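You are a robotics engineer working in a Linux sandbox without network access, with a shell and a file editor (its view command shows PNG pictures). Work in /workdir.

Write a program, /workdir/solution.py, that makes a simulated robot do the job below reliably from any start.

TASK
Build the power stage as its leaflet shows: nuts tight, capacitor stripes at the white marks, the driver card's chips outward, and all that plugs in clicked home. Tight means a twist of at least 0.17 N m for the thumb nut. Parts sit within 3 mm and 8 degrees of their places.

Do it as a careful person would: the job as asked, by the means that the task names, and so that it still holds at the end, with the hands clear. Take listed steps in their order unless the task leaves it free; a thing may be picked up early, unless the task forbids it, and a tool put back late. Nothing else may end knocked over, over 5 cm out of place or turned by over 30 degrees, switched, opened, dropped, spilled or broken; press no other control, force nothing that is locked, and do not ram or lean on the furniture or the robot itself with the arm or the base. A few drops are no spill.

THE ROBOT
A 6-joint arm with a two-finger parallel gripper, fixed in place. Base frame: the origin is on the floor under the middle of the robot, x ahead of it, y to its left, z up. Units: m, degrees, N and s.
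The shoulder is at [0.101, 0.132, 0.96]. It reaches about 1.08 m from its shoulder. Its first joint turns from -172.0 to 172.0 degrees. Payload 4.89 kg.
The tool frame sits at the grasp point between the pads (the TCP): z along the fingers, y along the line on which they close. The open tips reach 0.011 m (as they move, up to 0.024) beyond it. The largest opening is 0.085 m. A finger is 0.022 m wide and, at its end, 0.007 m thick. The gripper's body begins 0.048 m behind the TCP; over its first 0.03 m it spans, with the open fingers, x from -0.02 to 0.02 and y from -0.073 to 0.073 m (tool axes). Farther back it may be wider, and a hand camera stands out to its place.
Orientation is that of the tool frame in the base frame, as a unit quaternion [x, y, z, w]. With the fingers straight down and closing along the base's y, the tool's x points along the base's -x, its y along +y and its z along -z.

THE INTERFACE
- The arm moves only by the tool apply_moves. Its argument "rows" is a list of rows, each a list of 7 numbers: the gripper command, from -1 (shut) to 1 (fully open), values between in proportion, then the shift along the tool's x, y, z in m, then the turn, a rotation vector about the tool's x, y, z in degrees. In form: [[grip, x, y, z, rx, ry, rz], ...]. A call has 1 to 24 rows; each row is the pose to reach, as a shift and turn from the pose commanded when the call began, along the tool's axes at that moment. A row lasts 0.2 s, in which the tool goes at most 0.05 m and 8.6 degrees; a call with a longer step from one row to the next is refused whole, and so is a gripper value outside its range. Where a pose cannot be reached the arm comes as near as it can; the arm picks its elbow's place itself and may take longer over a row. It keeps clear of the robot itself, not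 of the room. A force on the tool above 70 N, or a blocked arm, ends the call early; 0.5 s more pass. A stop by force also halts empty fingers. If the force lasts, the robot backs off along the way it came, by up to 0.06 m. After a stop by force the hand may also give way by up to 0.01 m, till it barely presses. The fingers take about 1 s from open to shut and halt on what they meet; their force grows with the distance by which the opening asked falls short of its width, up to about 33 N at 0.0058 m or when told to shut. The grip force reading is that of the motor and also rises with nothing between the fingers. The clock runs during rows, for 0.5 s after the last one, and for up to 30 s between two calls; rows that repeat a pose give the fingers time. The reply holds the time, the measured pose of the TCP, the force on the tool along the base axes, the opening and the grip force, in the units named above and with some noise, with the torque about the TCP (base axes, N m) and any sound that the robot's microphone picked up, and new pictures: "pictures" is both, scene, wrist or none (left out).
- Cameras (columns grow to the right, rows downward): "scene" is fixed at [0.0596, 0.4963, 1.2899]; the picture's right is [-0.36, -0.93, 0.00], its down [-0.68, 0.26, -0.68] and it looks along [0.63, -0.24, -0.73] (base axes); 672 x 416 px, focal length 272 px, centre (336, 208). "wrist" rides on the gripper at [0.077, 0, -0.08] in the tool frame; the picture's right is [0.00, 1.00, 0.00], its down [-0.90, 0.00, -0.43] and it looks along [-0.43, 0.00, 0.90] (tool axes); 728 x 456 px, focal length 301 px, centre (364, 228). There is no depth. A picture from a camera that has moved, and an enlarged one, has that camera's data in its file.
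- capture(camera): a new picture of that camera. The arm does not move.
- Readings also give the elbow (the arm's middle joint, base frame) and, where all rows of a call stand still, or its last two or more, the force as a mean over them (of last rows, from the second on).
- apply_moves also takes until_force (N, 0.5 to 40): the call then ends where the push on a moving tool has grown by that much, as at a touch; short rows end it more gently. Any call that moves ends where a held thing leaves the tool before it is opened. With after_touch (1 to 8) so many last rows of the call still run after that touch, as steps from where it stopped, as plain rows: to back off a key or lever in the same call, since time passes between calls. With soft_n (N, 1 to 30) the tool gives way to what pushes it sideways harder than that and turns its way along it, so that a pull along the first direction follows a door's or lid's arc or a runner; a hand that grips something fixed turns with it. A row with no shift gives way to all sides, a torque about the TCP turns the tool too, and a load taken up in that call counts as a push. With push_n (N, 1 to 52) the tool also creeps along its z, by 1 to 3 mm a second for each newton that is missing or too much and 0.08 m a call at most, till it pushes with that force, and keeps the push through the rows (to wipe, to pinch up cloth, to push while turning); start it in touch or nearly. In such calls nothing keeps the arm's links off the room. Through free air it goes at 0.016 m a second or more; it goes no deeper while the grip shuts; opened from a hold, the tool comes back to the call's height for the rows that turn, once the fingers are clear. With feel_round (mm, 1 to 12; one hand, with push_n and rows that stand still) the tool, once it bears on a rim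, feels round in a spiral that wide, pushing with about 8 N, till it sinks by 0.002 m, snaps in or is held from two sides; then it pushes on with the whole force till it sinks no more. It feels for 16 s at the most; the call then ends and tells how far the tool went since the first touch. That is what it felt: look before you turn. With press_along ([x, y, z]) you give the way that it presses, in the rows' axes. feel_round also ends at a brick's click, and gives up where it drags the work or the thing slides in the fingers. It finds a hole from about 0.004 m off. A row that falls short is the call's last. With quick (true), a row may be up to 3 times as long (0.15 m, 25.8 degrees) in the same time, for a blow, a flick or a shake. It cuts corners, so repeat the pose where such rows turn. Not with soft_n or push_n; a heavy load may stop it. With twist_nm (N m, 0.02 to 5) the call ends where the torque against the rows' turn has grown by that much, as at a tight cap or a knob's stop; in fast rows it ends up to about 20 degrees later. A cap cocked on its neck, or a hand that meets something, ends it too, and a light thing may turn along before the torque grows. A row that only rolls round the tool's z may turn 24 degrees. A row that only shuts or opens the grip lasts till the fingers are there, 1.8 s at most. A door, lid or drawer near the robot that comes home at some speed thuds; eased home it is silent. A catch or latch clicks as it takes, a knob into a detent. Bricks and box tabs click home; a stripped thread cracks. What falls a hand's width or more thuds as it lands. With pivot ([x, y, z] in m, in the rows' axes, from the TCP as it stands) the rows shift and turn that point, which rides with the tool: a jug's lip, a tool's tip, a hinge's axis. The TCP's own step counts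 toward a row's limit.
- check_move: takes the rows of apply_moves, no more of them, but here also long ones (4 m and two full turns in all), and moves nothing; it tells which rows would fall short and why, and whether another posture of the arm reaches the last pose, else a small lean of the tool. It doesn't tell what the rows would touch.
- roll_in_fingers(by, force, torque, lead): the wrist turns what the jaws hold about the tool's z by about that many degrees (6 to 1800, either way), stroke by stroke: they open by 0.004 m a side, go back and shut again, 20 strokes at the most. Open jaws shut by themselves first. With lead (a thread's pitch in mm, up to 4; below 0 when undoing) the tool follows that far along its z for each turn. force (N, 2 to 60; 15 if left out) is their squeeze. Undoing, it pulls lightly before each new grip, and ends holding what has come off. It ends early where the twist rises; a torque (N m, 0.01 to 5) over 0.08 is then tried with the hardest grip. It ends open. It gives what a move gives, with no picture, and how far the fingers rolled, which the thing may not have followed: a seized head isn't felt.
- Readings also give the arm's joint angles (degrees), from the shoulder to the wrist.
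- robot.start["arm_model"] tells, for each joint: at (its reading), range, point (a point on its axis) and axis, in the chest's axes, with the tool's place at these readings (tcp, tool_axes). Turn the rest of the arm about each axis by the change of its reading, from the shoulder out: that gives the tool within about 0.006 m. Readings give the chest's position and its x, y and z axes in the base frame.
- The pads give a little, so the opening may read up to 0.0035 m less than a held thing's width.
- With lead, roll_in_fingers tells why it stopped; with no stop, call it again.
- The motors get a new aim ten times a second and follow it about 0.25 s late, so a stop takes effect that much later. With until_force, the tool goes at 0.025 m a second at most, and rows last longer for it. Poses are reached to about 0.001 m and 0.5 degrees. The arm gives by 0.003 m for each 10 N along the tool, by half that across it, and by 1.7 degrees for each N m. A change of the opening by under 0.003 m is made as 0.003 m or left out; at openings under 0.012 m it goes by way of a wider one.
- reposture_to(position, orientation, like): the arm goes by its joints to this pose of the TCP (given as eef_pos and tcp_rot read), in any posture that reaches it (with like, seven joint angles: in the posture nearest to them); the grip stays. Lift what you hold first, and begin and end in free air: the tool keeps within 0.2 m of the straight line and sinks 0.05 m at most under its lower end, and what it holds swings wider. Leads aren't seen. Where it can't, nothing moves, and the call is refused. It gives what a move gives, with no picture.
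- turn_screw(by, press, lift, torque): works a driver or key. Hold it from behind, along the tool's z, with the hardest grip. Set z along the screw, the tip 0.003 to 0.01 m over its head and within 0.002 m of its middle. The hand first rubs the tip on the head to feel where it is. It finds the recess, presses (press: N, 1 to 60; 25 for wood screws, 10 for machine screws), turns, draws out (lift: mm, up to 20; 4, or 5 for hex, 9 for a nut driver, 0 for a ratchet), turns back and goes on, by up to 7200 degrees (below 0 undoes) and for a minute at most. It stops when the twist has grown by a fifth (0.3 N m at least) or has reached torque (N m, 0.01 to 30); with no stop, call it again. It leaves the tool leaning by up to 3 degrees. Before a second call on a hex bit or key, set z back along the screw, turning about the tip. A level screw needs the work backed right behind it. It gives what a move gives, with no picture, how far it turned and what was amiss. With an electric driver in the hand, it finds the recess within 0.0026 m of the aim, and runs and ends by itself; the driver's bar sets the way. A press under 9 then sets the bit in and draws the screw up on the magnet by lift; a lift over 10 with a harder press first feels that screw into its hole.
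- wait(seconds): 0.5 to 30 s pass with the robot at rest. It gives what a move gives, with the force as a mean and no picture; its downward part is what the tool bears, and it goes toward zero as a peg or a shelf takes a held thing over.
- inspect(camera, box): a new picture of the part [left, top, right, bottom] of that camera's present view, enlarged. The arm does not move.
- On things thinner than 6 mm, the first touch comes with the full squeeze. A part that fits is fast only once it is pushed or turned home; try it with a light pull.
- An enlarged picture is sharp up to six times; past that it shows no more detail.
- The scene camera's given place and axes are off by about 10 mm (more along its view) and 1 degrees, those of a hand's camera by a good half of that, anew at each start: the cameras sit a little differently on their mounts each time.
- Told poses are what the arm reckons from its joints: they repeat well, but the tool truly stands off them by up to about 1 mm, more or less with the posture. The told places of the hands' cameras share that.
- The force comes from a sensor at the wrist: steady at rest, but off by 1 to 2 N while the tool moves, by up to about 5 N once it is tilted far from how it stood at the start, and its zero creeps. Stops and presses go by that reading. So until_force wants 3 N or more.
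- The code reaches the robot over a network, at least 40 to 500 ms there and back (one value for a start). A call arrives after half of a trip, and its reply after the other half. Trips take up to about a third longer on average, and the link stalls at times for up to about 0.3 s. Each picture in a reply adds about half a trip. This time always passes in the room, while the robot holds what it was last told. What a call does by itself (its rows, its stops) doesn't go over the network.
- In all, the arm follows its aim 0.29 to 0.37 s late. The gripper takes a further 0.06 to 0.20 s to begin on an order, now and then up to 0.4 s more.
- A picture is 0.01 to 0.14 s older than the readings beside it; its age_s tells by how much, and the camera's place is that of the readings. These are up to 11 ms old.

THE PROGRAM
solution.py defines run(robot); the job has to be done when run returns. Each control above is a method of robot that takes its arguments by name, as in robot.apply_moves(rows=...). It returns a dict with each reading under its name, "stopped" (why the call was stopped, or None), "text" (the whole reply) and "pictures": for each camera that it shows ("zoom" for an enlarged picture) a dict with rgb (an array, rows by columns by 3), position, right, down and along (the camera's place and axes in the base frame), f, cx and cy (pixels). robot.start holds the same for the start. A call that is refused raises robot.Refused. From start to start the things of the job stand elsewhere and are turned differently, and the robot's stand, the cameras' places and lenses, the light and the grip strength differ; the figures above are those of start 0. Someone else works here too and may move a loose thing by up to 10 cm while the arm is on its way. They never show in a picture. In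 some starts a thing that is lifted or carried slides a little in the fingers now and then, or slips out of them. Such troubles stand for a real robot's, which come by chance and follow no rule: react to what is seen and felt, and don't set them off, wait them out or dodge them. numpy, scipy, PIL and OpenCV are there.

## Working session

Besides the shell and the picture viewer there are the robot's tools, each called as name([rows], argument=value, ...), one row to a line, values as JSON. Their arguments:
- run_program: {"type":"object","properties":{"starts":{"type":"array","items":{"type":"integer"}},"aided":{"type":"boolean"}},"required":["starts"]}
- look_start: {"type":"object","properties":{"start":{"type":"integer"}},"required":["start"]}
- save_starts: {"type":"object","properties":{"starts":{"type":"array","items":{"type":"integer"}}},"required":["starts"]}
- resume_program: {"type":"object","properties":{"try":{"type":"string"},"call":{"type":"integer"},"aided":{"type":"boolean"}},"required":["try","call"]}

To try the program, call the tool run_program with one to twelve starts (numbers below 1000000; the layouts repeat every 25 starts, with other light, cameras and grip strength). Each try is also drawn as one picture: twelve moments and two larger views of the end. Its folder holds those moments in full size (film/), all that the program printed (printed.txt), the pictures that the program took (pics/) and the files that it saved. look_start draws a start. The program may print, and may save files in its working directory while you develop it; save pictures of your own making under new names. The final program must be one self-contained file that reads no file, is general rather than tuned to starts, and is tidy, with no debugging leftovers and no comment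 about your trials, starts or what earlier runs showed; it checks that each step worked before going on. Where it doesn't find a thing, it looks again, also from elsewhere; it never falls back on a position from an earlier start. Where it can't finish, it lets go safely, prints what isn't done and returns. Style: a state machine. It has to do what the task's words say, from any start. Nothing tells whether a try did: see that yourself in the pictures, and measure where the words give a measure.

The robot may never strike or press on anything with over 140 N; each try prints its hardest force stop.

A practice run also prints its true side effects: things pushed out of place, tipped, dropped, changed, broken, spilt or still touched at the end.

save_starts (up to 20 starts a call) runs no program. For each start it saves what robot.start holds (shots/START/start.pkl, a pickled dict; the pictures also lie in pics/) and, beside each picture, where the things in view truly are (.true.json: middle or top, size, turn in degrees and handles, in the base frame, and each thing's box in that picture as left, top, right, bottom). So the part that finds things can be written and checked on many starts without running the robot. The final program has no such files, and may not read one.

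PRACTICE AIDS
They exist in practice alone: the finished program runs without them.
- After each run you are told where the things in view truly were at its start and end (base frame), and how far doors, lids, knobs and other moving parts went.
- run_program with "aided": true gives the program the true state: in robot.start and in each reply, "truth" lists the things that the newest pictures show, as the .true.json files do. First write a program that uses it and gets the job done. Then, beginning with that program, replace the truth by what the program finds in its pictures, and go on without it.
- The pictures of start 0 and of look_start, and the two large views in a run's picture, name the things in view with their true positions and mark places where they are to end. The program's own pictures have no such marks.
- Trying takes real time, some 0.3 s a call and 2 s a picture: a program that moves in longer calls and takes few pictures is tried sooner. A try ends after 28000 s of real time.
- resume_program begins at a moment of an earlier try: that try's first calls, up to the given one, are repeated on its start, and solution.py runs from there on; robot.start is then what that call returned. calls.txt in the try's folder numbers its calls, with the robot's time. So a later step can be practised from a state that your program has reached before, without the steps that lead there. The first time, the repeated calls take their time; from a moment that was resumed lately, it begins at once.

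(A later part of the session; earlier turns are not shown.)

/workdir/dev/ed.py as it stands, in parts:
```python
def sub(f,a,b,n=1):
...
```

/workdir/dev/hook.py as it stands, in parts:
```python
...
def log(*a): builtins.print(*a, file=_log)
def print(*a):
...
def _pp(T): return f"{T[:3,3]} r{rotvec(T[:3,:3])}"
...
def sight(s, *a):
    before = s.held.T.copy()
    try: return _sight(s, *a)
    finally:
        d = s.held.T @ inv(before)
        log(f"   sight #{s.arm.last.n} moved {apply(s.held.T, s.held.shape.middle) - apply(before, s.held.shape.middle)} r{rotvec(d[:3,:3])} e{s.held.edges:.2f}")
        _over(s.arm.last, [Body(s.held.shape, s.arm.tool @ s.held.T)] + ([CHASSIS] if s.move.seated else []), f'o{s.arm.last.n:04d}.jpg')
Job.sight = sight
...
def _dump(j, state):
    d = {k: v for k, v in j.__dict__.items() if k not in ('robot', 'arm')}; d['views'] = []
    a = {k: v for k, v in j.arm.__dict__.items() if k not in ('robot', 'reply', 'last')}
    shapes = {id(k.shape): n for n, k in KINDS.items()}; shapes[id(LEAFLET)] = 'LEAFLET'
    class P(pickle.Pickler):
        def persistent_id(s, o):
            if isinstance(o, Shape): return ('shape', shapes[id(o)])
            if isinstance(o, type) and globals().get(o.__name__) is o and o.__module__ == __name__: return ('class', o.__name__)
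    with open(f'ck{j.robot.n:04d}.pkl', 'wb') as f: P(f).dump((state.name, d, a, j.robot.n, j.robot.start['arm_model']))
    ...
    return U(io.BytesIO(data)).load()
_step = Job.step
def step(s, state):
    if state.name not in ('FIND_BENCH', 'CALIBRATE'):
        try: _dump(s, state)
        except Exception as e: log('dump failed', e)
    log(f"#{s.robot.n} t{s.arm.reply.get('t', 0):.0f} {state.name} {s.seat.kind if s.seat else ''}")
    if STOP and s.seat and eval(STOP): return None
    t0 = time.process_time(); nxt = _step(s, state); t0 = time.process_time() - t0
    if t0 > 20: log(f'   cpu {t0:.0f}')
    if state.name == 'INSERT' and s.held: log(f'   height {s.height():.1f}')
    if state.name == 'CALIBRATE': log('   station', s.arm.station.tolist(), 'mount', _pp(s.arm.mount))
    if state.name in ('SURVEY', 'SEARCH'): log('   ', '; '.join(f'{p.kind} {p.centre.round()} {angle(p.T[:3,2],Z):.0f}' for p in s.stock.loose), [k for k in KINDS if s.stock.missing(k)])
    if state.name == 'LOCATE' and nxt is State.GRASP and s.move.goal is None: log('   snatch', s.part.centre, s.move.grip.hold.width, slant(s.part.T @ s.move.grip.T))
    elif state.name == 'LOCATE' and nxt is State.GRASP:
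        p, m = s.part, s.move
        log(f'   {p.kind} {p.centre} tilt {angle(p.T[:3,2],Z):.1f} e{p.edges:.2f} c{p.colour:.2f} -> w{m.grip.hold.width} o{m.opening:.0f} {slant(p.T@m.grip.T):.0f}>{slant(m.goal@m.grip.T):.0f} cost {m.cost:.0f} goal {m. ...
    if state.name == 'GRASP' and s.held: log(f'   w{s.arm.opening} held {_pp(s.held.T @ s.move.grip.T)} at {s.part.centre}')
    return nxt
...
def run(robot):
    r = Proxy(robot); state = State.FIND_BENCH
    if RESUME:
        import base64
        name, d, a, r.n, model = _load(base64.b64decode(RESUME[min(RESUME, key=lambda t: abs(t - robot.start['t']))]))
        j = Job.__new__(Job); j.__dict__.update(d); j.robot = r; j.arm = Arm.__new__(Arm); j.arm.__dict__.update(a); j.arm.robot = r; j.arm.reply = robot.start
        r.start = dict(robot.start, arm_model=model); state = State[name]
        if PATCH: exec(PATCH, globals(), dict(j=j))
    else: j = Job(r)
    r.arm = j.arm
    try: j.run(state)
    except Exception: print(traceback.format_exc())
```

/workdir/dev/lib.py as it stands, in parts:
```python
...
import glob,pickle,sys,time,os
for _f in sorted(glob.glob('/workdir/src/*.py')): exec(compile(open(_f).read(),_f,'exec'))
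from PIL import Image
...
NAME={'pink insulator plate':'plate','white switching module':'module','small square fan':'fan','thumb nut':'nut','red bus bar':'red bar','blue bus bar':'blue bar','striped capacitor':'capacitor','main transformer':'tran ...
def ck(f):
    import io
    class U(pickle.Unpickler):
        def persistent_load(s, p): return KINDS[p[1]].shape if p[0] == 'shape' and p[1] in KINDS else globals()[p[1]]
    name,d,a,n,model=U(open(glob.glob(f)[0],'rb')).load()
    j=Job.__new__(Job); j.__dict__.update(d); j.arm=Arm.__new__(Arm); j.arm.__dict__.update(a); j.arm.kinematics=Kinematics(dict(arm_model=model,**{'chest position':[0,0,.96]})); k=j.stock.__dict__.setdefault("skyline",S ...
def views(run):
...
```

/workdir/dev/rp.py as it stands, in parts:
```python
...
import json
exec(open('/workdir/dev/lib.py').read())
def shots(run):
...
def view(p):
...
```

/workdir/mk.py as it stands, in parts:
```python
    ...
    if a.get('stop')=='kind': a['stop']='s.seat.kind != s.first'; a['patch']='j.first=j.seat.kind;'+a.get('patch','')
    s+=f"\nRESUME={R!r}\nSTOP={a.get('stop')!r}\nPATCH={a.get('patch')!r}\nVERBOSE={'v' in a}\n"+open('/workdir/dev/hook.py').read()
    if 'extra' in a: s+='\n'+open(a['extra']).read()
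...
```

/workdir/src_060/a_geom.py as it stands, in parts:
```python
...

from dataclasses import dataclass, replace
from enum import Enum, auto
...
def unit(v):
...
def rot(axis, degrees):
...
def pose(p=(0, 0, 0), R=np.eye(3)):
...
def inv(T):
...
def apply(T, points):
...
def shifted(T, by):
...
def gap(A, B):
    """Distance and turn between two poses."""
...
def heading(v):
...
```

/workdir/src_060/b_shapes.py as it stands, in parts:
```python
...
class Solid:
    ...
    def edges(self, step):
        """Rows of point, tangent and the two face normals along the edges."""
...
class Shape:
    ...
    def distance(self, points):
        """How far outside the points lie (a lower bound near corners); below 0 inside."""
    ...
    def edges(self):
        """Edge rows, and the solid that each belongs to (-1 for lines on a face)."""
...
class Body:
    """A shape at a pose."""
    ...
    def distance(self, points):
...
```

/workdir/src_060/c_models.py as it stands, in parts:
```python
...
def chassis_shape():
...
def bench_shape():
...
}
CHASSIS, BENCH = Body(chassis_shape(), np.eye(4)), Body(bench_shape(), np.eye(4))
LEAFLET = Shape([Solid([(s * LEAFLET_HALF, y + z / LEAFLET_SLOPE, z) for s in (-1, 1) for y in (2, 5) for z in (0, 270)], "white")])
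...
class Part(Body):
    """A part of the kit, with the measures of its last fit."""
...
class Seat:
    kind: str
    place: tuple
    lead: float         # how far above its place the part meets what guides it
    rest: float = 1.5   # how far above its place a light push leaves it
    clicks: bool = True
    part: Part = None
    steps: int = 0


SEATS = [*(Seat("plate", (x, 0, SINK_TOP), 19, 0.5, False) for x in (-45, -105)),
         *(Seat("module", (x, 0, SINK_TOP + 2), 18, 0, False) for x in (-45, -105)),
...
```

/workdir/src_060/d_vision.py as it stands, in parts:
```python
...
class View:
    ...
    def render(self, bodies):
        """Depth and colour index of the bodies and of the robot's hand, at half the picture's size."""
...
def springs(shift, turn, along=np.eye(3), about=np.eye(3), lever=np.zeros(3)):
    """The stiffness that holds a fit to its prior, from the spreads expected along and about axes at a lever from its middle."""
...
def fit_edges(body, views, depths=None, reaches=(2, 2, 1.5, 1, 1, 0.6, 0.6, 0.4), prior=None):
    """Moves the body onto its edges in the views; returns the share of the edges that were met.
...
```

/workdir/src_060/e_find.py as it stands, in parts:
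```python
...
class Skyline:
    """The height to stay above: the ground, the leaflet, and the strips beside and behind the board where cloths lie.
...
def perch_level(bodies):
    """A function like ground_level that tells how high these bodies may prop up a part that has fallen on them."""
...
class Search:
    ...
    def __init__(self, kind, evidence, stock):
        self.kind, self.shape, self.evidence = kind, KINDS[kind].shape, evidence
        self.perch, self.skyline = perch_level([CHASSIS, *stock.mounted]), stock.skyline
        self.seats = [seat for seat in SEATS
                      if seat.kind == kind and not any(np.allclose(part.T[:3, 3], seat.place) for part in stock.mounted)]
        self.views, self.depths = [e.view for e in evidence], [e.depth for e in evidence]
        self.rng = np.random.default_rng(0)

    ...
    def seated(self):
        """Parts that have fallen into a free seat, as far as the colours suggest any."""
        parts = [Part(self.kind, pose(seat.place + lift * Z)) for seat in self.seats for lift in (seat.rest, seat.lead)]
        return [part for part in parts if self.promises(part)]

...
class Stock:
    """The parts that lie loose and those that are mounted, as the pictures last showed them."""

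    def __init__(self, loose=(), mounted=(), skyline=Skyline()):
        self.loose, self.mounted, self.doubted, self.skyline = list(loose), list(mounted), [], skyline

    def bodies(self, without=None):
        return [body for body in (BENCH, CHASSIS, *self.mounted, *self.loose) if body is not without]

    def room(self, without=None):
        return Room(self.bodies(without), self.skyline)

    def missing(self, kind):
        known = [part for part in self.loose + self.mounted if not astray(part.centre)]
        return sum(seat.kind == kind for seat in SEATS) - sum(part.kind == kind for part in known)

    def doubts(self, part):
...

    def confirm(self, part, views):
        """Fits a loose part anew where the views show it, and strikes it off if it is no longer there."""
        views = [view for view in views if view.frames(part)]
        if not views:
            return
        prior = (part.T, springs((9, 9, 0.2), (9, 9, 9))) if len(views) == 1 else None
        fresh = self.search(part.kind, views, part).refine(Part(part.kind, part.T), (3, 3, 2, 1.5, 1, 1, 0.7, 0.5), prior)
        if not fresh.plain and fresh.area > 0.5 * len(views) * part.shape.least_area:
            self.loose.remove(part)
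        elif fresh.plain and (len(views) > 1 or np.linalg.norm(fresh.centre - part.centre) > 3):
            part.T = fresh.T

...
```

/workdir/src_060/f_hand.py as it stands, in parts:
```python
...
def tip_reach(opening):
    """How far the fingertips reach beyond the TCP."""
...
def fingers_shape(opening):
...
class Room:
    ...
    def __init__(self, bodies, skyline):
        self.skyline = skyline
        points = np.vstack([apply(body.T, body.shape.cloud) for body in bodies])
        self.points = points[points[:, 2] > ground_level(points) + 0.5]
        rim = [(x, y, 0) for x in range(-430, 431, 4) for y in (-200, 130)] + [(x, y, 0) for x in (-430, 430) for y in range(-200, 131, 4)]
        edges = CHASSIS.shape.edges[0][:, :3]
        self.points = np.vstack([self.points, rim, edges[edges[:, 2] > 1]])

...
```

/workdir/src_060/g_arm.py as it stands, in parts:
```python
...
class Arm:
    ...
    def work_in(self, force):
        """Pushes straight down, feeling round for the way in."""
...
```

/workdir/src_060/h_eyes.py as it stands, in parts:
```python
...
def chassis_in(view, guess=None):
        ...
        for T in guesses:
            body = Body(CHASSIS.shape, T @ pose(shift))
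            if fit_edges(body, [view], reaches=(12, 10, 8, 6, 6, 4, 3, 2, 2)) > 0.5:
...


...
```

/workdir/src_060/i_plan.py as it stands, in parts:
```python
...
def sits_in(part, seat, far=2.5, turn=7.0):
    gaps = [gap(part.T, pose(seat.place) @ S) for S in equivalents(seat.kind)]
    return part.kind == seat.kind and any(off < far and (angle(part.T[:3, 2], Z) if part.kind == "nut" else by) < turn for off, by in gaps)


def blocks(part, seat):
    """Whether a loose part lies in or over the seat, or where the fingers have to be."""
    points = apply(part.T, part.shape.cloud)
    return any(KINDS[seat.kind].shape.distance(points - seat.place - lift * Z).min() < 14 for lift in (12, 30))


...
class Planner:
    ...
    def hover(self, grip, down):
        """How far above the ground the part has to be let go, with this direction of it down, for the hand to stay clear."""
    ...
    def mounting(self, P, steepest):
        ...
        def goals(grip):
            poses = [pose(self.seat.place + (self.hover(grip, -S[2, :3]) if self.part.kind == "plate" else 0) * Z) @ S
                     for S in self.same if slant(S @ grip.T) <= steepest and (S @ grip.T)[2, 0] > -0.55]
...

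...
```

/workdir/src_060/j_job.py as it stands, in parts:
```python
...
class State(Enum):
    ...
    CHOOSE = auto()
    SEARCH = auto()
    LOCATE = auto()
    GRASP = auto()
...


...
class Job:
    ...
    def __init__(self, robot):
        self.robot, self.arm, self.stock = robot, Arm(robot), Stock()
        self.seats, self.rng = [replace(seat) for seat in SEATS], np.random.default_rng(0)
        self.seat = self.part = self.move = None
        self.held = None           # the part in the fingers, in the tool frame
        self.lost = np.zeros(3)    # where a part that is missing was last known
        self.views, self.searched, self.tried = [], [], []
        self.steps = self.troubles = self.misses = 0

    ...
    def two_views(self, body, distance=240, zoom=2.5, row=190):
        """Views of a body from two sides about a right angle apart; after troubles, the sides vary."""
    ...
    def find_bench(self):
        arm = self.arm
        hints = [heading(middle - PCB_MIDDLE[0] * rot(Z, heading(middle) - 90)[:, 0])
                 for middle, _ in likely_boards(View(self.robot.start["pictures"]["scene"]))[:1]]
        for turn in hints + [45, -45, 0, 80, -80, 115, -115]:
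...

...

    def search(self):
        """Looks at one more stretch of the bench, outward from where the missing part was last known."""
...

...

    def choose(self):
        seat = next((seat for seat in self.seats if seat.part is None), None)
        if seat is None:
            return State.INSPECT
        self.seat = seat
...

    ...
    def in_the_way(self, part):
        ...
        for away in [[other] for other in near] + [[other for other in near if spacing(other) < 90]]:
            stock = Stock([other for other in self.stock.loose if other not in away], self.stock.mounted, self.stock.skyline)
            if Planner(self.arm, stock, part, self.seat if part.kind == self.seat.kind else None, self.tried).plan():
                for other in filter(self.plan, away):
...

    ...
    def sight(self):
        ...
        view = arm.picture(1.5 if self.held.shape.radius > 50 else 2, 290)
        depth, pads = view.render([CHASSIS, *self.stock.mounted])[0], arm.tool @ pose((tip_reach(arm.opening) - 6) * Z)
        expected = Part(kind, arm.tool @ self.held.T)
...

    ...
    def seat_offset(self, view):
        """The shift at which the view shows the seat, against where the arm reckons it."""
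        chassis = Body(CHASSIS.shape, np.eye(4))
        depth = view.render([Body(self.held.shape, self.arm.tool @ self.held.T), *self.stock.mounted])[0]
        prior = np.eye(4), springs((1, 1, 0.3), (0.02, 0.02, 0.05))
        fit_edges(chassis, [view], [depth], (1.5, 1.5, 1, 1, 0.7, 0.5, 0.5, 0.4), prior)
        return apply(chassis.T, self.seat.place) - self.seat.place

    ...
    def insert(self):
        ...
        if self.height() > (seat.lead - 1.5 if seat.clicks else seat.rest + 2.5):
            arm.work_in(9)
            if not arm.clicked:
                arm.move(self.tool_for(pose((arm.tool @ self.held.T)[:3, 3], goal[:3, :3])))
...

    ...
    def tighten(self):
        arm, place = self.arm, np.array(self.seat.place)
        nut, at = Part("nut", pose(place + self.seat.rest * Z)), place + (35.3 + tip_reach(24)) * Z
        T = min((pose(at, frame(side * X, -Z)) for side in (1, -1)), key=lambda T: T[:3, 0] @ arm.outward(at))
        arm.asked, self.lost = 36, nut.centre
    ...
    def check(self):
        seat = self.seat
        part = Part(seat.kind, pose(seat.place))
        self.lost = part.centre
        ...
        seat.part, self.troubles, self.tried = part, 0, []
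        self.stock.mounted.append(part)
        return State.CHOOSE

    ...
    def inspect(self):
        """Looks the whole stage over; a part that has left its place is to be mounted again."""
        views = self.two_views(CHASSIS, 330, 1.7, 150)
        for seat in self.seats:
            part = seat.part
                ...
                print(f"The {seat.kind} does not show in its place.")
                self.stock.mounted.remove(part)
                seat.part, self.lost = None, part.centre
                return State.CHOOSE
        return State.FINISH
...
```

```bash
cd /workdir && cat > /tmp/e.py <<'X'
exec(open('/workdir/dev/ed.py').read())
sub(A,"from dataclasses import dataclass, replace","from copy import copy\nfrom dataclasses import dataclass")
sub(C,"CHASSIS, BENCH = Body(chassis_shape(), np.eye(4)), Body(bench_shape(), np.eye(4))","CHASSIS, BENCH = chassis_shape(), Body(bench_shape(), np.eye(4))")
sub(C,'''    kind: str
    place: tuple
    lead: float ''','''    kind: str
    T: np.ndarray
    lead: float ''')
s=open('/workdir/'+C).read(); i=s.index('SEATS = [')
s=s[:i]+'''SEATS = [*(Seat("plate", pose((x, 0, SINK_TOP)), 19, 0.5, False) for x in (-45, -105)),
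         *(Seat("module", pose((x, 0, SINK_TOP + 2)), 18, 0, False) for x in (-45, -105)),
         *(Seat("nut", pose((x, y, SINK_TOP + 7)), 13, 5, False) for x, y in STUDS),
         Seat("red bar", pose((-45, 12, 75.2)), 12), Seat("blue bar", pose((-45, -12, 75.2)), 12),
         *(Seat("capacitor", pose((x, y, PCB_TOP)), 8) for x, y in RINGS),
         Seat("relay", pose((143, -10, PCB_TOP)), 8.3), Seat("transformer", pose((143, 46, PCB_TOP)), 7),
         Seat("card", pose((143, -58, PCB_TOP)), 10.3), Seat("fan", pose((-165, 0, BASE_TOP)), 32, 0, False)]
'''
open('/workdir/'+C,'w').write(s)
sub(E,'''perch_level([CHASSIS, *stock.mounted]), stock.skyline
        self.seats = [seat for seat in SEATS
                      if seat.kind == kind and not any(np.allclose(part.T[:3, 3], seat.place) for part in stock.mounted)]
''','''perch_level([stock.chassis, *stock.mounted]), stock.skyline
        self.seats = [seat for seat in stock.seats if seat.kind == kind and seat.part is None]
''')
sub(E,"pose(seat.place + lift * Z)","shifted(seat.T, lift * Z)")
sub(E,'''    """The parts that lie loose and those that are mounted, as the pictures last showed them."""

    def __init__(self, loose=(), mounted=(), skyline=Skyline()):
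        self.loose, self.mounted, self.doubted, self.skyline = list(loose), list(mounted), [], skyline

    def bodies(self, without=None):
        return [body for body in (BENCH, CHASSIS, *self.mounted, *self.loose) if body is not without]
''','''    """The chassis with its seats, and the parts that lie loose, as the pictures last showed them."""

    def __init__(self):
        self.chassis, self.seats = Body(CHASSIS, np.eye(4)), [copy(seat) for seat in SEATS]
        self.loose, self.doubted, self.skyline = [], [], Skyline()

    @property
    def mounted(self):
        return [seat.part for seat in self.seats if seat.part]

    def bodies(self, without=None):
        return [body for body in (BENCH, self.chassis, *self.mounted, *self.loose) if body is not without]
''')
sub(E,'''    def confirm(self, part, views):''','''    def follow_chassis(self, views):
        """Moves the chassis, its seats and what is mounted to where the views show them; tells whether they had been pushed."""
        depths, old = [view.render(self.mounted + self.loose)[0] for view in views], self.chassis.T

        def met(T):
            return fit_edges(Body(CHASSIS, T), views, depths, (1,))

        def fitted(x, y):
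            body = Body(CHASSIS, shifted(old, (x, y, 0)))
            fit_edges(body, views, depths, (10, 8, 6, 4, 3, 2, 2, 1.5, 1, 1, 0.7, 0.5), (body.T, springs((9, 9, 0.3), (0.02, 0.02, 3))))
            return pose(body.T[:3, 3] * (1, 1, 0), rot(Z, heading(body.T[:3, 0])))

        new = max((fitted(x, y) for x in (0, -12, 12) for y in (0, -12, 12)), key=met)
        pushed = met(new) > met(old) + 0.05 and max(gap(new @ seat.T, old @ seat.T)[0] for seat in SEATS) > 1.5
        for thing in (self.chassis, *self.seats, *self.mounted) if pushed else ():
            thing.T = new @ inv(old) @ thing.T
        return pushed

    def confirm(self, part, views):''')
sub(F,'''        edges = CHASSIS.shape.edges[0][:, :3]
''','''        edges = np.vstack([apply(body.T, CHASSIS.edges[0][:, :3]) for body in bodies if body.shape is CHASSIS])
''')
sub(H,"Body(CHASSIS.shape, T @ pose(shift))","Body(CHASSIS, T @ pose(shift))")
sub(I,"gap(part.T, pose(seat.place) @ S)","gap(part.T, seat.T @ S)")
sub(I,'''    points = apply(part.T, part.shape.cloud)
    return any(KINDS[seat.kind].shape.distance(points - seat.place - lift * Z)''','''    points = apply(inv(seat.T) @ part.T, part.shape.cloud)
    return any(KINDS[seat.kind].shape.distance(points - lift * Z)''')
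sub(I,'''pose(self.seat.place + (self.hover(grip, -S[2, :3]) if self.part.kind == "plate" else 0) * Z) @ S''','''shifted(self.seat.T, (self.hover(grip, -S[2, :3]) if self.part.kind == "plate" else 0) * Z) @ S''')
sub(J,"    SEARCH = auto()\n","    FOLLOW_CHASSIS = auto()\n    SEARCH = auto()\n")
sub(J,'''        self.robot, self.arm, self.stock = robot, Arm(robot), Stock()
        self.seats, self.rng = [replace(seat) for seat in SEATS], np.random.default_rng(0)
''','''        self.robot, self.arm, self.stock, self.rng = robot, Arm(robot), Stock(), np.random.default_rng(0)
''')
sub(J,'''        self.views, self.searched, self.tried''','''        self.jostled = False       # whether the hand may have pushed the chassis
        self.views, self.searched, self.tried''')
sub(J,"self.seats","self.stock.seats",0)
sub(J,'''    def search(self):''','''    def follow_chassis(self):
        self.jostled = False
        if self.stock.follow_chassis(self.two_views(self.stock.chassis, 330, 1.7, 150)):
            print("The chassis has shifted.")
        return State.CHOOSE

    def search(self):''')
sub(J,'''    def choose(self):
''','''    def choose(self):
        if self.jostled:
            return State.FOLLOW_CHASSIS
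''')
sub(J,'''            stock = Stock([other for other in self.stock.loose if other not in away], self.stock.mounted, self.stock.skyline)
''','''            stock = copy(self.stock)
            stock.loose = [other for other in stock.loose if other not in away]
''')
sub(J,'''        depth, pads = view.render([CHASSIS, *self.stock.mounted])[0], arm.tool''','''        depth, pads = view.render([self.stock.chassis, *self.stock.mounted])[0], arm.tool''')
sub(J,'''        chassis = Body(CHASSIS.shape, np.eye(4))
''','''        reckoned, place = self.stock.chassis.T, self.seat.T[:3, 3]
        chassis, prior = Body(CHASSIS, reckoned), (reckoned, springs((1, 1, 0.3), (0.02, 0.02, 0.05)))
''')
sub(J,'''        prior = np.eye(4), springs((1, 1, 0.3), (0.02, 0.02, 0.05))
''','')
sub(J,"return apply(chassis.T, self.seat.place) - self.seat.place","return apply(chassis.T @ inv(reckoned), place) - place")
sub(J,'''            arm.work_in(9)
''','''            self.jostled = True
            arm.work_in(9)
''')
sub(J,'''        arm, place = self.arm, np.array(self.seat.place)
        nut, at = Part("nut", pose(place + self.seat.rest * Z)), place + (35.3 + tip_reach(24)) * Z
''','''        arm, seat = self.arm, self.seat
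        nut, at = Part("nut", shifted(seat.T, seat.rest * Z)), apply(seat.T, (35.3 + tip_reach(24)) * Z)
''')
sub(J,"Part(seat.kind, pose(seat.place))","Part(seat.kind, seat.T)")
sub(J,'''        self.stock.mounted.append(part)
''','')
sub(J,'''        arm = self.arm
        if self.held:
            self.lost, as_before''','''        arm, self.jostled = self.arm, True
        if self.held:
            self.lost, as_before''')
sub(J,"self.two_views(CHASSIS, 330, 1.7, 150)\n        for seat","self.two_views(self.stock.chassis, 330, 1.7, 150)\n        for seat")
sub(J,'''                self.stock.mounted.remove(part)
                seat.part, self.lost = None, part.centre
''','''                seat.part, self.lost, self.jostled = None, part.centre, True
''')
UP='''
def _upgrade(j):
    if 'seats' in j.__dict__:
        j.stock.seats = j.__dict__.pop('seats'); j.stock.__dict__.pop('mounted'); j.stock.chassis = Body(CHASSIS, np.eye(4)); j.jostled = False
        for s in j.stock.seats: s.T = pose(s.__dict__.pop('place'))
    return j
'''
sub('dev/hook.py',"_step = Job.step",UP+"_step = Job.step")
sub('dev/hook.py',"r.start = dict(robot.start, arm_model=model);","_upgrade(j); r.start = dict(robot.start, arm_model=model);")
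sub('dev/hook.py',"([CHASSIS] if","([s.stock.chassis] if")
sub('dev/hook.py',"shapes[id(LEAFLET)] = 'LEAFLET'","shapes[id(LEAFLET)] = 'LEAFLET'; shapes[id(CHASSIS)] = 'CHASSIS'")
sub('dev/hook.py',"    if state.name == 'CALIBRATE':","    if state.name == 'FOLLOW_CHASSIS': log('   chassis', _pp(s.stock.chassis.T))\n    if state.name == 'CALIBRATE':")
sub('dev/lib.py',"def ck(f):",UP+"def ck(f):")
sub('dev/lib.py',"else None); return j","else None); return _upgrade(j)")
X
python3 /tmp/e.py && grep -n "CHASSIS\|\.place\b\|replace(" src/*.py | cut -c1-150; awk 'length>140{print FILENAME": "FNR}' src/*.py; grep -n "def shifted" -A5 src/a_geom.py; grep -n "def heading" -A3 src/a_geom.py; grep -n "\.T\[.*\] *[-+]\?= " src/*.py
```

```text
src/c_models.py:130:CHASSIS, BENCH = chassis_shape(), Body(bench_shape(), np.eye(4))
src/e_find.py:305:        self.chassis, self.seats = Body(CHASSIS, np.eye(4)), [copy(seat) for seat in SEATS]
src/e_find.py:334:            return fit_edges(Body(CHASSIS, T), views, depths, (1,))
src/e_find.py:337:            body = Body(CHASSIS, shifted(old, (x, y, 0)))
src/f_hand.py:57:        edges = np.vstack([apply(body.T, CHASSIS.edges[0][:, :3]) for body in bodies if body.shape is CHASSIS])
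src/h_eyes.py:41:            body = Body(CHASSIS, T @ pose(shift))
src/j_job.py:10:    FOLLOW_CHASSIS = auto()
src/j_job.py:151:            return State.FOLLOW_CHASSIS
src/j_job.py:294:        chassis, prior = Body(CHASSIS, reckoned), (reckoned, springs((1, 1, 0.3), (0.02, 0.02, 0.05)))
52:def shifted(T, by):
53-    return pose(T[:3, 3] + by, T[:3, :3])
54-
55-
56-def frame(y, z):
57-    """The rotation with this z axis and its y axis as near as may be to y."""
72:def heading(v):
73-    return float(np.degrees(np.arctan2(v[1], v[0])))
74-
75-
src/j_job.py:234:        self.held.T[1, 3] = inv(grip.T)[1, 3]
```

```bash
cd /workdir && cat > dev/t_follow.py <<'E'
exec(open('/workdir/dev/rp.py').read().split("if __name__")[0])
import re,copy as cp
def cks(run,state,kind=''):
    return [int(n) for n in re.findall(rf'^#(\d+) t\d+ {state} {kind}',open(f'/workdir/runs/{run}/log.txt').read(),re.M)]
if sys.argv[1]=='real':
    n=cks('062_start2090','TIGHTEN','nut')[-1]; print(n)
    S=shots('061_start2090')
    for pair in ((240,242),(244,246),(248,250),(256,258)):
        j=ck(f'/workdir/runs/062_start2090/ck{n:04d}.pkl'); V=[]
        for k in pair:
            v=view(S[k][1]); v.T=inv(j.arm.station)@v.told@j.arm.mount; v.hand=[Body(fingers_shape(85),inv(j.arm.station)@v.told@inv(j.arm.camera))]; V.append(v)
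        t=time.time(); print(pair,j.stock.follow_chassis(V),j.stock.chassis.T[:3,3],heading(j.stock.chassis.T[:3,0]),round(time.time()-t,1))
else:
    rng=np.random.default_rng(1)
    for r in sorted(glob.glob('/workdir/runs/059_*')+glob.glob('/workdir/runs/062_*')+glob.glob('/workdir/runs/054_*'))[int(sys.argv[1])::2]:
        run=r.split('/')[-1]; N=cks(run,'INSPECT')
        if not N or not glob.glob(f'{r}/ck{N[0]:04d}.pkl'): continue
        Vs=views(run); ks=[k for k in Vs if k>N[0]][:2]; out=[]
        for trial in range(4):
            j=ck(f'{r}/ck{N[0]:04d}.pkl'); V=[Vs[k] for k in ks]; size=(0,2,6,14)[trial]
            D=pose(np.r_[unit(rng.normal(size=2))*size,0],rot(Z,size*.25*rng.choice([-1,1])))
            for th in (j.stock.chassis,*j.stock.seats,*j.stock.mounted): th.T=D@th.T
            p=j.stock.follow_chassis(V); out.append(f"{int(p)}:{max(gap(a.T,b.T)[0] for a,b in zip(j.stock.seats,SEATS)):.2f}")
        print(run,*out,flush=True)
E
python3 dev/t_follow.py real; (python3 dev/t_follow.py 0 > /tmp/f0 & python3 dev/t_follow.py 1 > /tmp/f1; wait); cat /tmp/f0 /tmp/f1
```

```text
361
(240, 242) True [-1.366 -6.782  0.   ] 2.1513593520705023 6.3
(244, 246) True [-1.054 -7.158  0.   ] 2.0436264052880677 3.5
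(248, 250) True [-1.263 -6.596  0.   ] 2.1249093784725357 5.8
(256, 258) True [-1.38  -7.077  0.   ] 1.9901555798505484 3.0Traceback (most recent call last):
  File "/workdir/dev/t_follow.py", line 20, in <module>
    j=ck(f'{r}/ck{N[0]:04d}.pkl'); V=[Vs[k] for k in ks]; size=(0,2,6,14)[trial]
  File "<string>", line 45, in ck
EOFError: Ran out of input
Traceback (most recent call last):
  File "/workdir/dev/t_follow.py", line 20, in <module>
    j=ck(f'{r}/ck{N[0]:04d}.pkl'); V=[Vs[k] for k in ks]; size=(0,2,6,14)[trial]
  File "<string>", line 45, in ck
EOFError: Ran out of input
```

```bash
cd /workdir && sed -i "s#+glob.glob('/workdir/runs/054_\*')##" dev/t_follow.py && (python3 dev/t_follow.py 0 > /tmp/f0 & python3 dev/t_follow.py 1 > /tmp/f1; wait); cat /tmp/f0 /tmp/f1
```

```text
059_start120 0:0.00 1:0.36 1:0.35 1:0.41
059_start122 0:0.00 1:0.48 1:0.48 1:0.48
059_start124 0:0.00 1:0.30 1:0.31 1:0.34
059_start135 0:0.00 1:0.68 1:0.68 1:0.67
059_start142 0:0.00 1:0.59 1:0.69 1:0.56
059_start148 0:0.00 1:0.31 1:0.30 1:0.29
062_start2012 0:0.00 1:0.48 1:0.47 1:0.43
062_start2116 0:0.00 1:0.23 1:0.24 1:0.28
059_start121 0:0.00 1:0.85 1:0.85 1:0.94
059_start123 0:0.00 1:0.41 1:0.41 1:0.42
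059_start133 0:0.00 1:0.72 1:0.70 1:0.59
059_start140 0:0.00 1:0.57 1:0.55 1:0.56
059_start145 0:0.00 1:0.46 1:0.43 1:0.43
059_start515 0:0.00 1:0.60 1:0.60 1:0.59
062_start2090 0:0.00 1:0.58 1:0.58 1:0.60
```

```bash
cd /workdir && python3 mk.py ck=062_start2090:361 && echo ok
```

```text
ok
```

resume_program(try="061_start2090", call=234)

```text
start 2090: the program ran to its end; ended at 2095 s after 444 calls; force stops 0; side effects: none; picture: runs/065_start2090/film.png
truly, at the start (base frame, m): pink insulator plate middle [0.507, 0.691, 0.759], turned -45.0 degrees; white switching module middle [0.382, 0.52, 0.769], turned 20.0 degrees; pink insulator plate middle [0.454, 0.744, 0.759], turned -45.0 degrees; white switching module middle [0.355, 0.631, 0.769], turned -51.0 degrees; small square fan middle [0.348, 0.716, 0.78], turned -37.0 degrees; thumb nut middle [0.444, 0.559, 0.76], turned 174.0 degrees; thumb nut middle [0.479, 0.451, 0.77], turned -45.0 degrees; thumb nut middle [0.514, 0.415, 0.77], turned -45.0 degrees; thumb nut middle [0.553, 0.395, 0.76], turned 61.0 degrees; red bus bar middle [0.662, 0.302, 0.766], turned -45.0 degrees; blue bus bar middle [0.631, 0.27, 0.766], turned -45.0 degrees; striped capacitor middle [0.682, 0.135, 0.758], turned -125.0 degrees; striped capacitor middle [0.835, 0.208, 0.768], turned 138.0 degrees; striped capacitor middle [0.919, 0.236, 0.768], turned -40.0 degrees; main transformer middle [0.773, 0.057, 0.766], turned -47.0 degrees; orange start relay middle [1.01, 0.272, 0.761], turned -35.0 degrees
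truly, at the end (base frame, m): pink insulator plate middle [0.631, 0.499, 0.797], turned -43.0 degrees; white switching module middle [0.631, 0.498, 0.817], turned 137.0 degrees; pink insulator plate middle [0.587, 0.539, 0.797], turned -43.0 degrees; white switching module middle [0.587, 0.539, 0.817], turned 137.0 degrees; small square fan middle [0.543, 0.581, 0.786], turned -43.0 degrees; thumb nut middle [0.559, 0.51, 0.823], turned 113.0 degrees; thumb nut middle [0.614, 0.569, 0.823], turned 100.0 degrees; thumb nut middle [0.658, 0.528, 0.823], turned -65.0 degrees; thumb nut middle [0.603, 0.469, 0.823], turned -39.0 degrees; red bus bar middle [0.639, 0.507, 0.835], turned 137.0 degrees; blue bus bar middle [0.622, 0.49, 0.835], turned 137.0 degrees; striped capacitor middle [0.684, 0.384, 0.793], turned -45.0 degrees; striped capacitor middle [0.716, 0.419, 0.793], turned -44.0 degrees; striped capacitor middle [0.749, 0.454, 0.793], turned -44.0 degrees; main transformer middle [0.8, 0.404, 0.796], turned 137.0 degrees; orange start relay middle [0.762, 0.363, 0.783], turned -43.0 degrees
The power stage is built.
```

```bash
cd /workdir && python3 lg.py 065_start2090 360 420 | cut -c1-170 | head -50; python3 rep.py 065; grep -c SEARCH runs/065_start2090/log.txt; python3 - <<'E'
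import re
for l,p in zip(open('/workdir/runs/061_start2220/calls.txt').read().splitlines()[1:],open('/workdir/runs/061_start2220/calls.txt').read().splitlines()):
    a,b=l.split(),p.split()
    if a[3]=='apply_moves' and b[3]=='apply_moves' and 300<int(a[0]) and float(a[1])-float(b[1])>5.5: print(l, round(float(a[1])-float(b[1]),1))
E
python3 lg.py 059_start120 0 30 | grep -A1 SURVEY | cut -c1-900; grep -l "fell short" runs/0[4-6]*/log.txt runs/0[4-6]*/printed.txt
```

```text
#361 t1026 TIGHTEN nut
 seen nut #363 NO d[-0.79 -0.19 -0.8 ] r0.2 e0.18 c-0.60 a1.11
!! TIGHTEN: the nut does not stand on its stud
#363 t1031 RECOVER nut
 #365 {uf: 15} p[-105.07 -39.99 196.9 ] F[ 0.14 -0.28 -0.2 ] w44.0 
#365 t1036 FOLLOW_CHASSIS nut
!! The chassis has shifted.
 chassis [-1.21 -7.04 0. ] r[0. 0. 2.13]
#369 t1042 SEARCH nut
 transformer [ 367. -221. 16.] 109; card [310. 61. 27.] 3; capacitor [ 247. -230. 8.] 89; capacitor [307. -70. 17.] 91; capacitor [344. 10. 19.] 89; red bar [ 115. -125. 
#373 t1054 SEARCH nut
 transformer [ 367. -221. 16.] 109; card [310. 61. 27.] 3; capacitor [ 247. -230. 8.] 89; capacitor [307. -70. 17.] 91; capacitor [344. 10. 19.] 89; red bar [ 115. -125. 
#377 t1062 SEARCH nut
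 transformer [ 367. -221. 16.] 109; card [310. 61. 27.] 3; capacitor [ 247. -230. 8.] 89; capacitor [307. -70. 17.] 91; capacitor [344. 10. 19.] 89; red bar [ 115. -125. 
#381 t1069 SEARCH nut
 transformer [ 367. -221. 16.] 109; card [310. 61. 27.] 3; capacitor [ 247. -230. 8.] 89; capacitor [307. -70. 17.] 91; capacitor [344. 10. 19.] 89; red bar [ 115. -125. 
#385 t1076 LOCATE nut
#389 t1083 TIGHTEN nut
 seen nut #391 ok d[-0.12 0.15 0.56] r0.2 e0.98 c2.80 a1.11
 #393 roll_in_fingers {'by': 720, 'force': 25, 'torque': 0.24, 'lead': 0.7} p[-104.45 -50.81 110.8 ] F[ 0.21 -0.5 -0.4 ] w36.0 {'fingers rolled': 720.0, 'strokes': 6}
 #395 roll_in_fingers {'by': 720, 'force': 25, 'torque': 0.24, 'lead': 0.7} p[-104.1 -51.31 110.1 ] F[ 0.42 -0.42 -0.4 ] w36.0 {'fingers rolled': 720.0, 'strokes': 6}
 #397 roll_in_fingers {'by': 720, 'force': 25, 'torque': 0.24, 'lead': 0.7} p[-104.1 -50.74 111.3 ] F[ 0.49 -0.35 -0.2 ] w36.0 {'fingers rolled': 720.0, 'strokes': 6}
 #399 roll_in_fingers {'by': 720, 'force': 25, 'torque': 0.24, 'lead': 0.7} p[-103.74 -50.96 112. ] F[ 0.07 -0.21 -0.3 ] w36.0 the twist at the wrist rose to the torque a
#400 t1276 CHECK nut
 seen nut #401 ok d[0.06 0.38 0.23] r0.0 e0.96 c2.53 a1.13
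#401 t1276 LOCATE red bar
 red bar [ 114.79 -125.35 16.74] tilt 1.4 e0.92 c2.74 -> w24 o38 1>0 cost 8 goal [-46.62 3.28 75.2 ]
#405 t1282 GRASP red bar
 seen red bar #408 ok d[-0.24 -0.23 0.02] r0.0 e0.99 c2.67 a1.84
 w24.0 held [ 0. -0. 0.] r[0. 0. 0.] at [ 114.54 -125.58 16.76]
#412 t1300 LIFT red bar
#413 t1302 ALIGN red bar
 sight #416 moved [-0.25 0.38 0.06] r[-0.11 -1.55 -0.1 ] e0.89
 offset [0.06 0.14 0.23]
 sight #418 moved [ 0.08 0.35 -0.12] r[ 0.23 -0.69 0.04] e0.90
 offset [0.1 0.23 0.34]
065_start2090 #804 t2091 FINISH fan | work_in 
  #361 nut: TIGHTEN: the nut does not stand on its stud
  #365 nut: The chassis has shifted.
  #804 fan: The power stage is built.
20
351 1215.8 s apply_moves 5.6
592 1844.4 s apply_moves 5.8
647 1970.7 s apply_moves 5.8
744 2154.9 s apply_moves 5.7
806 2273.8 s apply_moves 5.7
831 2325.5 s apply_moves 5.6
#10 t21 SURVEY 
 cpu 35
runs/061_start2220/printed.txt
```

```bash
cd /workdir && python3 mk.py final && cp solution.py final_066.py && diff final_060.py solution.py | grep '^[<>]' | grep '^>' | cut -c1-150 | head -90; python3 - <<'E'
import ast,re
s=open('/workdir/solution.py').read(); t=ast.parse(s)
names=[n.name for n in ast.walk(t) if isinstance(n,(ast.FunctionDef,ast.ClassDef))]+[a.asname or a.name for n in ast.walk(t) if isinstance(n,(ast.Import,ast.ImportFrom)) for a in n.names]
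print('used once:',[n for n in names if len(re.findall(r'\b'+n+r'\b',s,re.I))<2])
print([x%25 for x in [3012,3038,3064,3090,3116,3142,3168,3194,3220,3246,3273,3299]])
E
```

```text
> from copy import copy
> from dataclasses import dataclass
> CHASSIS, BENCH = chassis_shape(), Body(bench_shape(), np.eye(4))
>     T: np.ndarray
> SEATS = [*(Seat("plate", pose((x, 0, SINK_TOP)), 19, 0.5, False) for x in (-45, -105)),
>          *(Seat("module", pose((x, 0, SINK_TOP + 2)), 18, 0, False) for x in (-45, -105)),
>          *(Seat("nut", pose((x, y, SINK_TOP + 7)), 13, 5, False) for x, y in STUDS),
>          Seat("red bar", pose((-45, 12, 75.2)), 12), Seat("blue bar", pose((-45, -12, 75.2)), 12),
>          *(Seat("capacitor", pose((x, y, PCB_TOP)), 8) for x, y in RINGS),
>          Seat("relay", pose((143, -10, PCB_TOP)), 8.3), Seat("transformer", pose((143, 46, PCB_TOP)), 7),
>          Seat("card", pose((143, -58, PCB_TOP)), 10.3), Seat("fan", pose((-165, 0, BASE_TOP)), 32, 0, False)]
>         self.perch, self.skyline = perch_level([stock.chassis, *stock.mounted]), stock.skyline
>         self.seats = [seat for seat in stock.seats if seat.kind == kind and seat.part is None]
>         parts = [Part(self.kind, shifted(seat.T, lift * Z)) for seat in self.seats for lift in (seat.rest, seat.lead)]
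>     """The chassis with its seats, and the parts that lie loose, as the pictures last showed them."""
>     def __init__(self):
>         self.chassis, self.seats = Body(CHASSIS, np.eye(4)), [copy(seat) for seat in SEATS]
>         self.loose, self.doubted, self.skyline = [], [], Skyline()
> 
>     @property
>     def mounted(self):
>         return [seat.part for seat in self.seats if seat.part]
>         return [body for body in (BENCH, self.chassis, *self.mounted, *self.loose) if body is not without]
>     def follow_chassis(self, views):
>         """Moves the chassis, its seats and what is mounted to where the views show them; tells whether they had been pushed."""
>         depths, old = [view.render(self.mounted + self.loose)[0] for view in views], self.chassis.T
> 
>         def met(T):
>             return fit_edges(Body(CHASSIS, T), views, depths, (1,))
> 
>         def fitted(x, y):
>             body = Body(CHASSIS, shifted(old, (x, y, 0)))
>             fit_edges(body, views, depths, (10, 8, 6, 4, 3, 2, 2, 1.5, 1, 1, 0.7, 0.5), (body.T, springs((9, 9, 0.3), (0.02, 0.02, 3))))
>             return pose(body.T[:3, 3] * (1, 1, 0), rot(Z, heading(body.T[:3, 0])))
> 
>         new = max((fitted(x, y) for x in (0, -12, 12) for y in (0, -12, 12)), key=met)
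>         pushed = met(new) > met(old) + 0.05 and max(gap(new @ seat.T, old @ seat.T)[0] for seat in SEATS) > 1.5
>         for thing in (self.chassis, *self.seats, *self.mounted) if pushed else ():
>             thing.T = new @ inv(old) @ thing.T
>         return pushed
> 
>         edges = np.vstack([apply(body.T, CHASSIS.edges[0][:, :3]) for body in bodies if body.shape is CHASSIS])
>             body = Body(CHASSIS, T @ pose(shift))
>     gaps = [gap(part.T, seat.T @ S) for S in equivalents(seat.kind)]
>     points = apply(inv(seat.T) @ part.T, part.shape.cloud)
>     return any(KINDS[seat.kind].shape.distance(points - lift * Z).min() < 14 for lift in (12, 30))
>             poses = [shifted(self.seat.T, (self.hover(grip, -S[2, :3]) if self.part.kind == "plate" else 0) * Z) @ S
>     FOLLOW_CHASSIS = auto()
>         self.robot, self.arm, self.stock, self.rng = robot, Arm(robot), Stock(), np.random.default_rng(0)
>         self.jostled = False       # whether the hand may have pushed the chassis
>     def follow_chassis(self):
>         self.jostled = False
>         if self.stock.follow_chassis(self.two_views(self.stock.chassis, 330, 1.7, 150)):
>             print("The chassis has shifted.")
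>         return State.CHOOSE
> 
>         if self.jostled:
>             return State.FOLLOW_CHASSIS
>         seat = next((seat for seat in self.stock.seats if seat.part is None), None)
>             stock = copy(self.stock)
>             stock.loose = [other for other in stock.loose if other not in away]
>         depth, pads = view.render([self.stock.chassis, *self.stock.mounted])[0], arm.tool @ pose((tip_reach(arm.opening) - 6) * Z)
>         reckoned, place = self.stock.chassis.T, self.seat.T[:3, 3]
>         chassis, prior = Body(CHASSIS, reckoned), (reckoned, springs((1, 1, 0.3), (0.02, 0.02, 0.05)))
>         return apply(chassis.T @ inv(reckoned), place) - place
>             self.jostled = True
>         arm, seat = self.arm, self.seat
>         nut, at = Part("nut", shifted(seat.T, seat.rest * Z)), apply(seat.T, (35.3 + tip_reach(24)) * Z)
>         part = Part(seat.kind, seat.T)
>         arm, self.jostled = self.arm, True
>         views = self.two_views(self.stock.chassis, 330, 1.7, 150)
>         for seat in self.stock.seats:
>                 seat.part, self.lost, self.jostled = None, part.centre, True
>         undone = [seat.kind for seat in self.stock.seats if seat.part is None]
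used once: ['__call__']
[12, 13, 14, 15, 16, 17, 18, 19, 20, 21, 23, 24]
```

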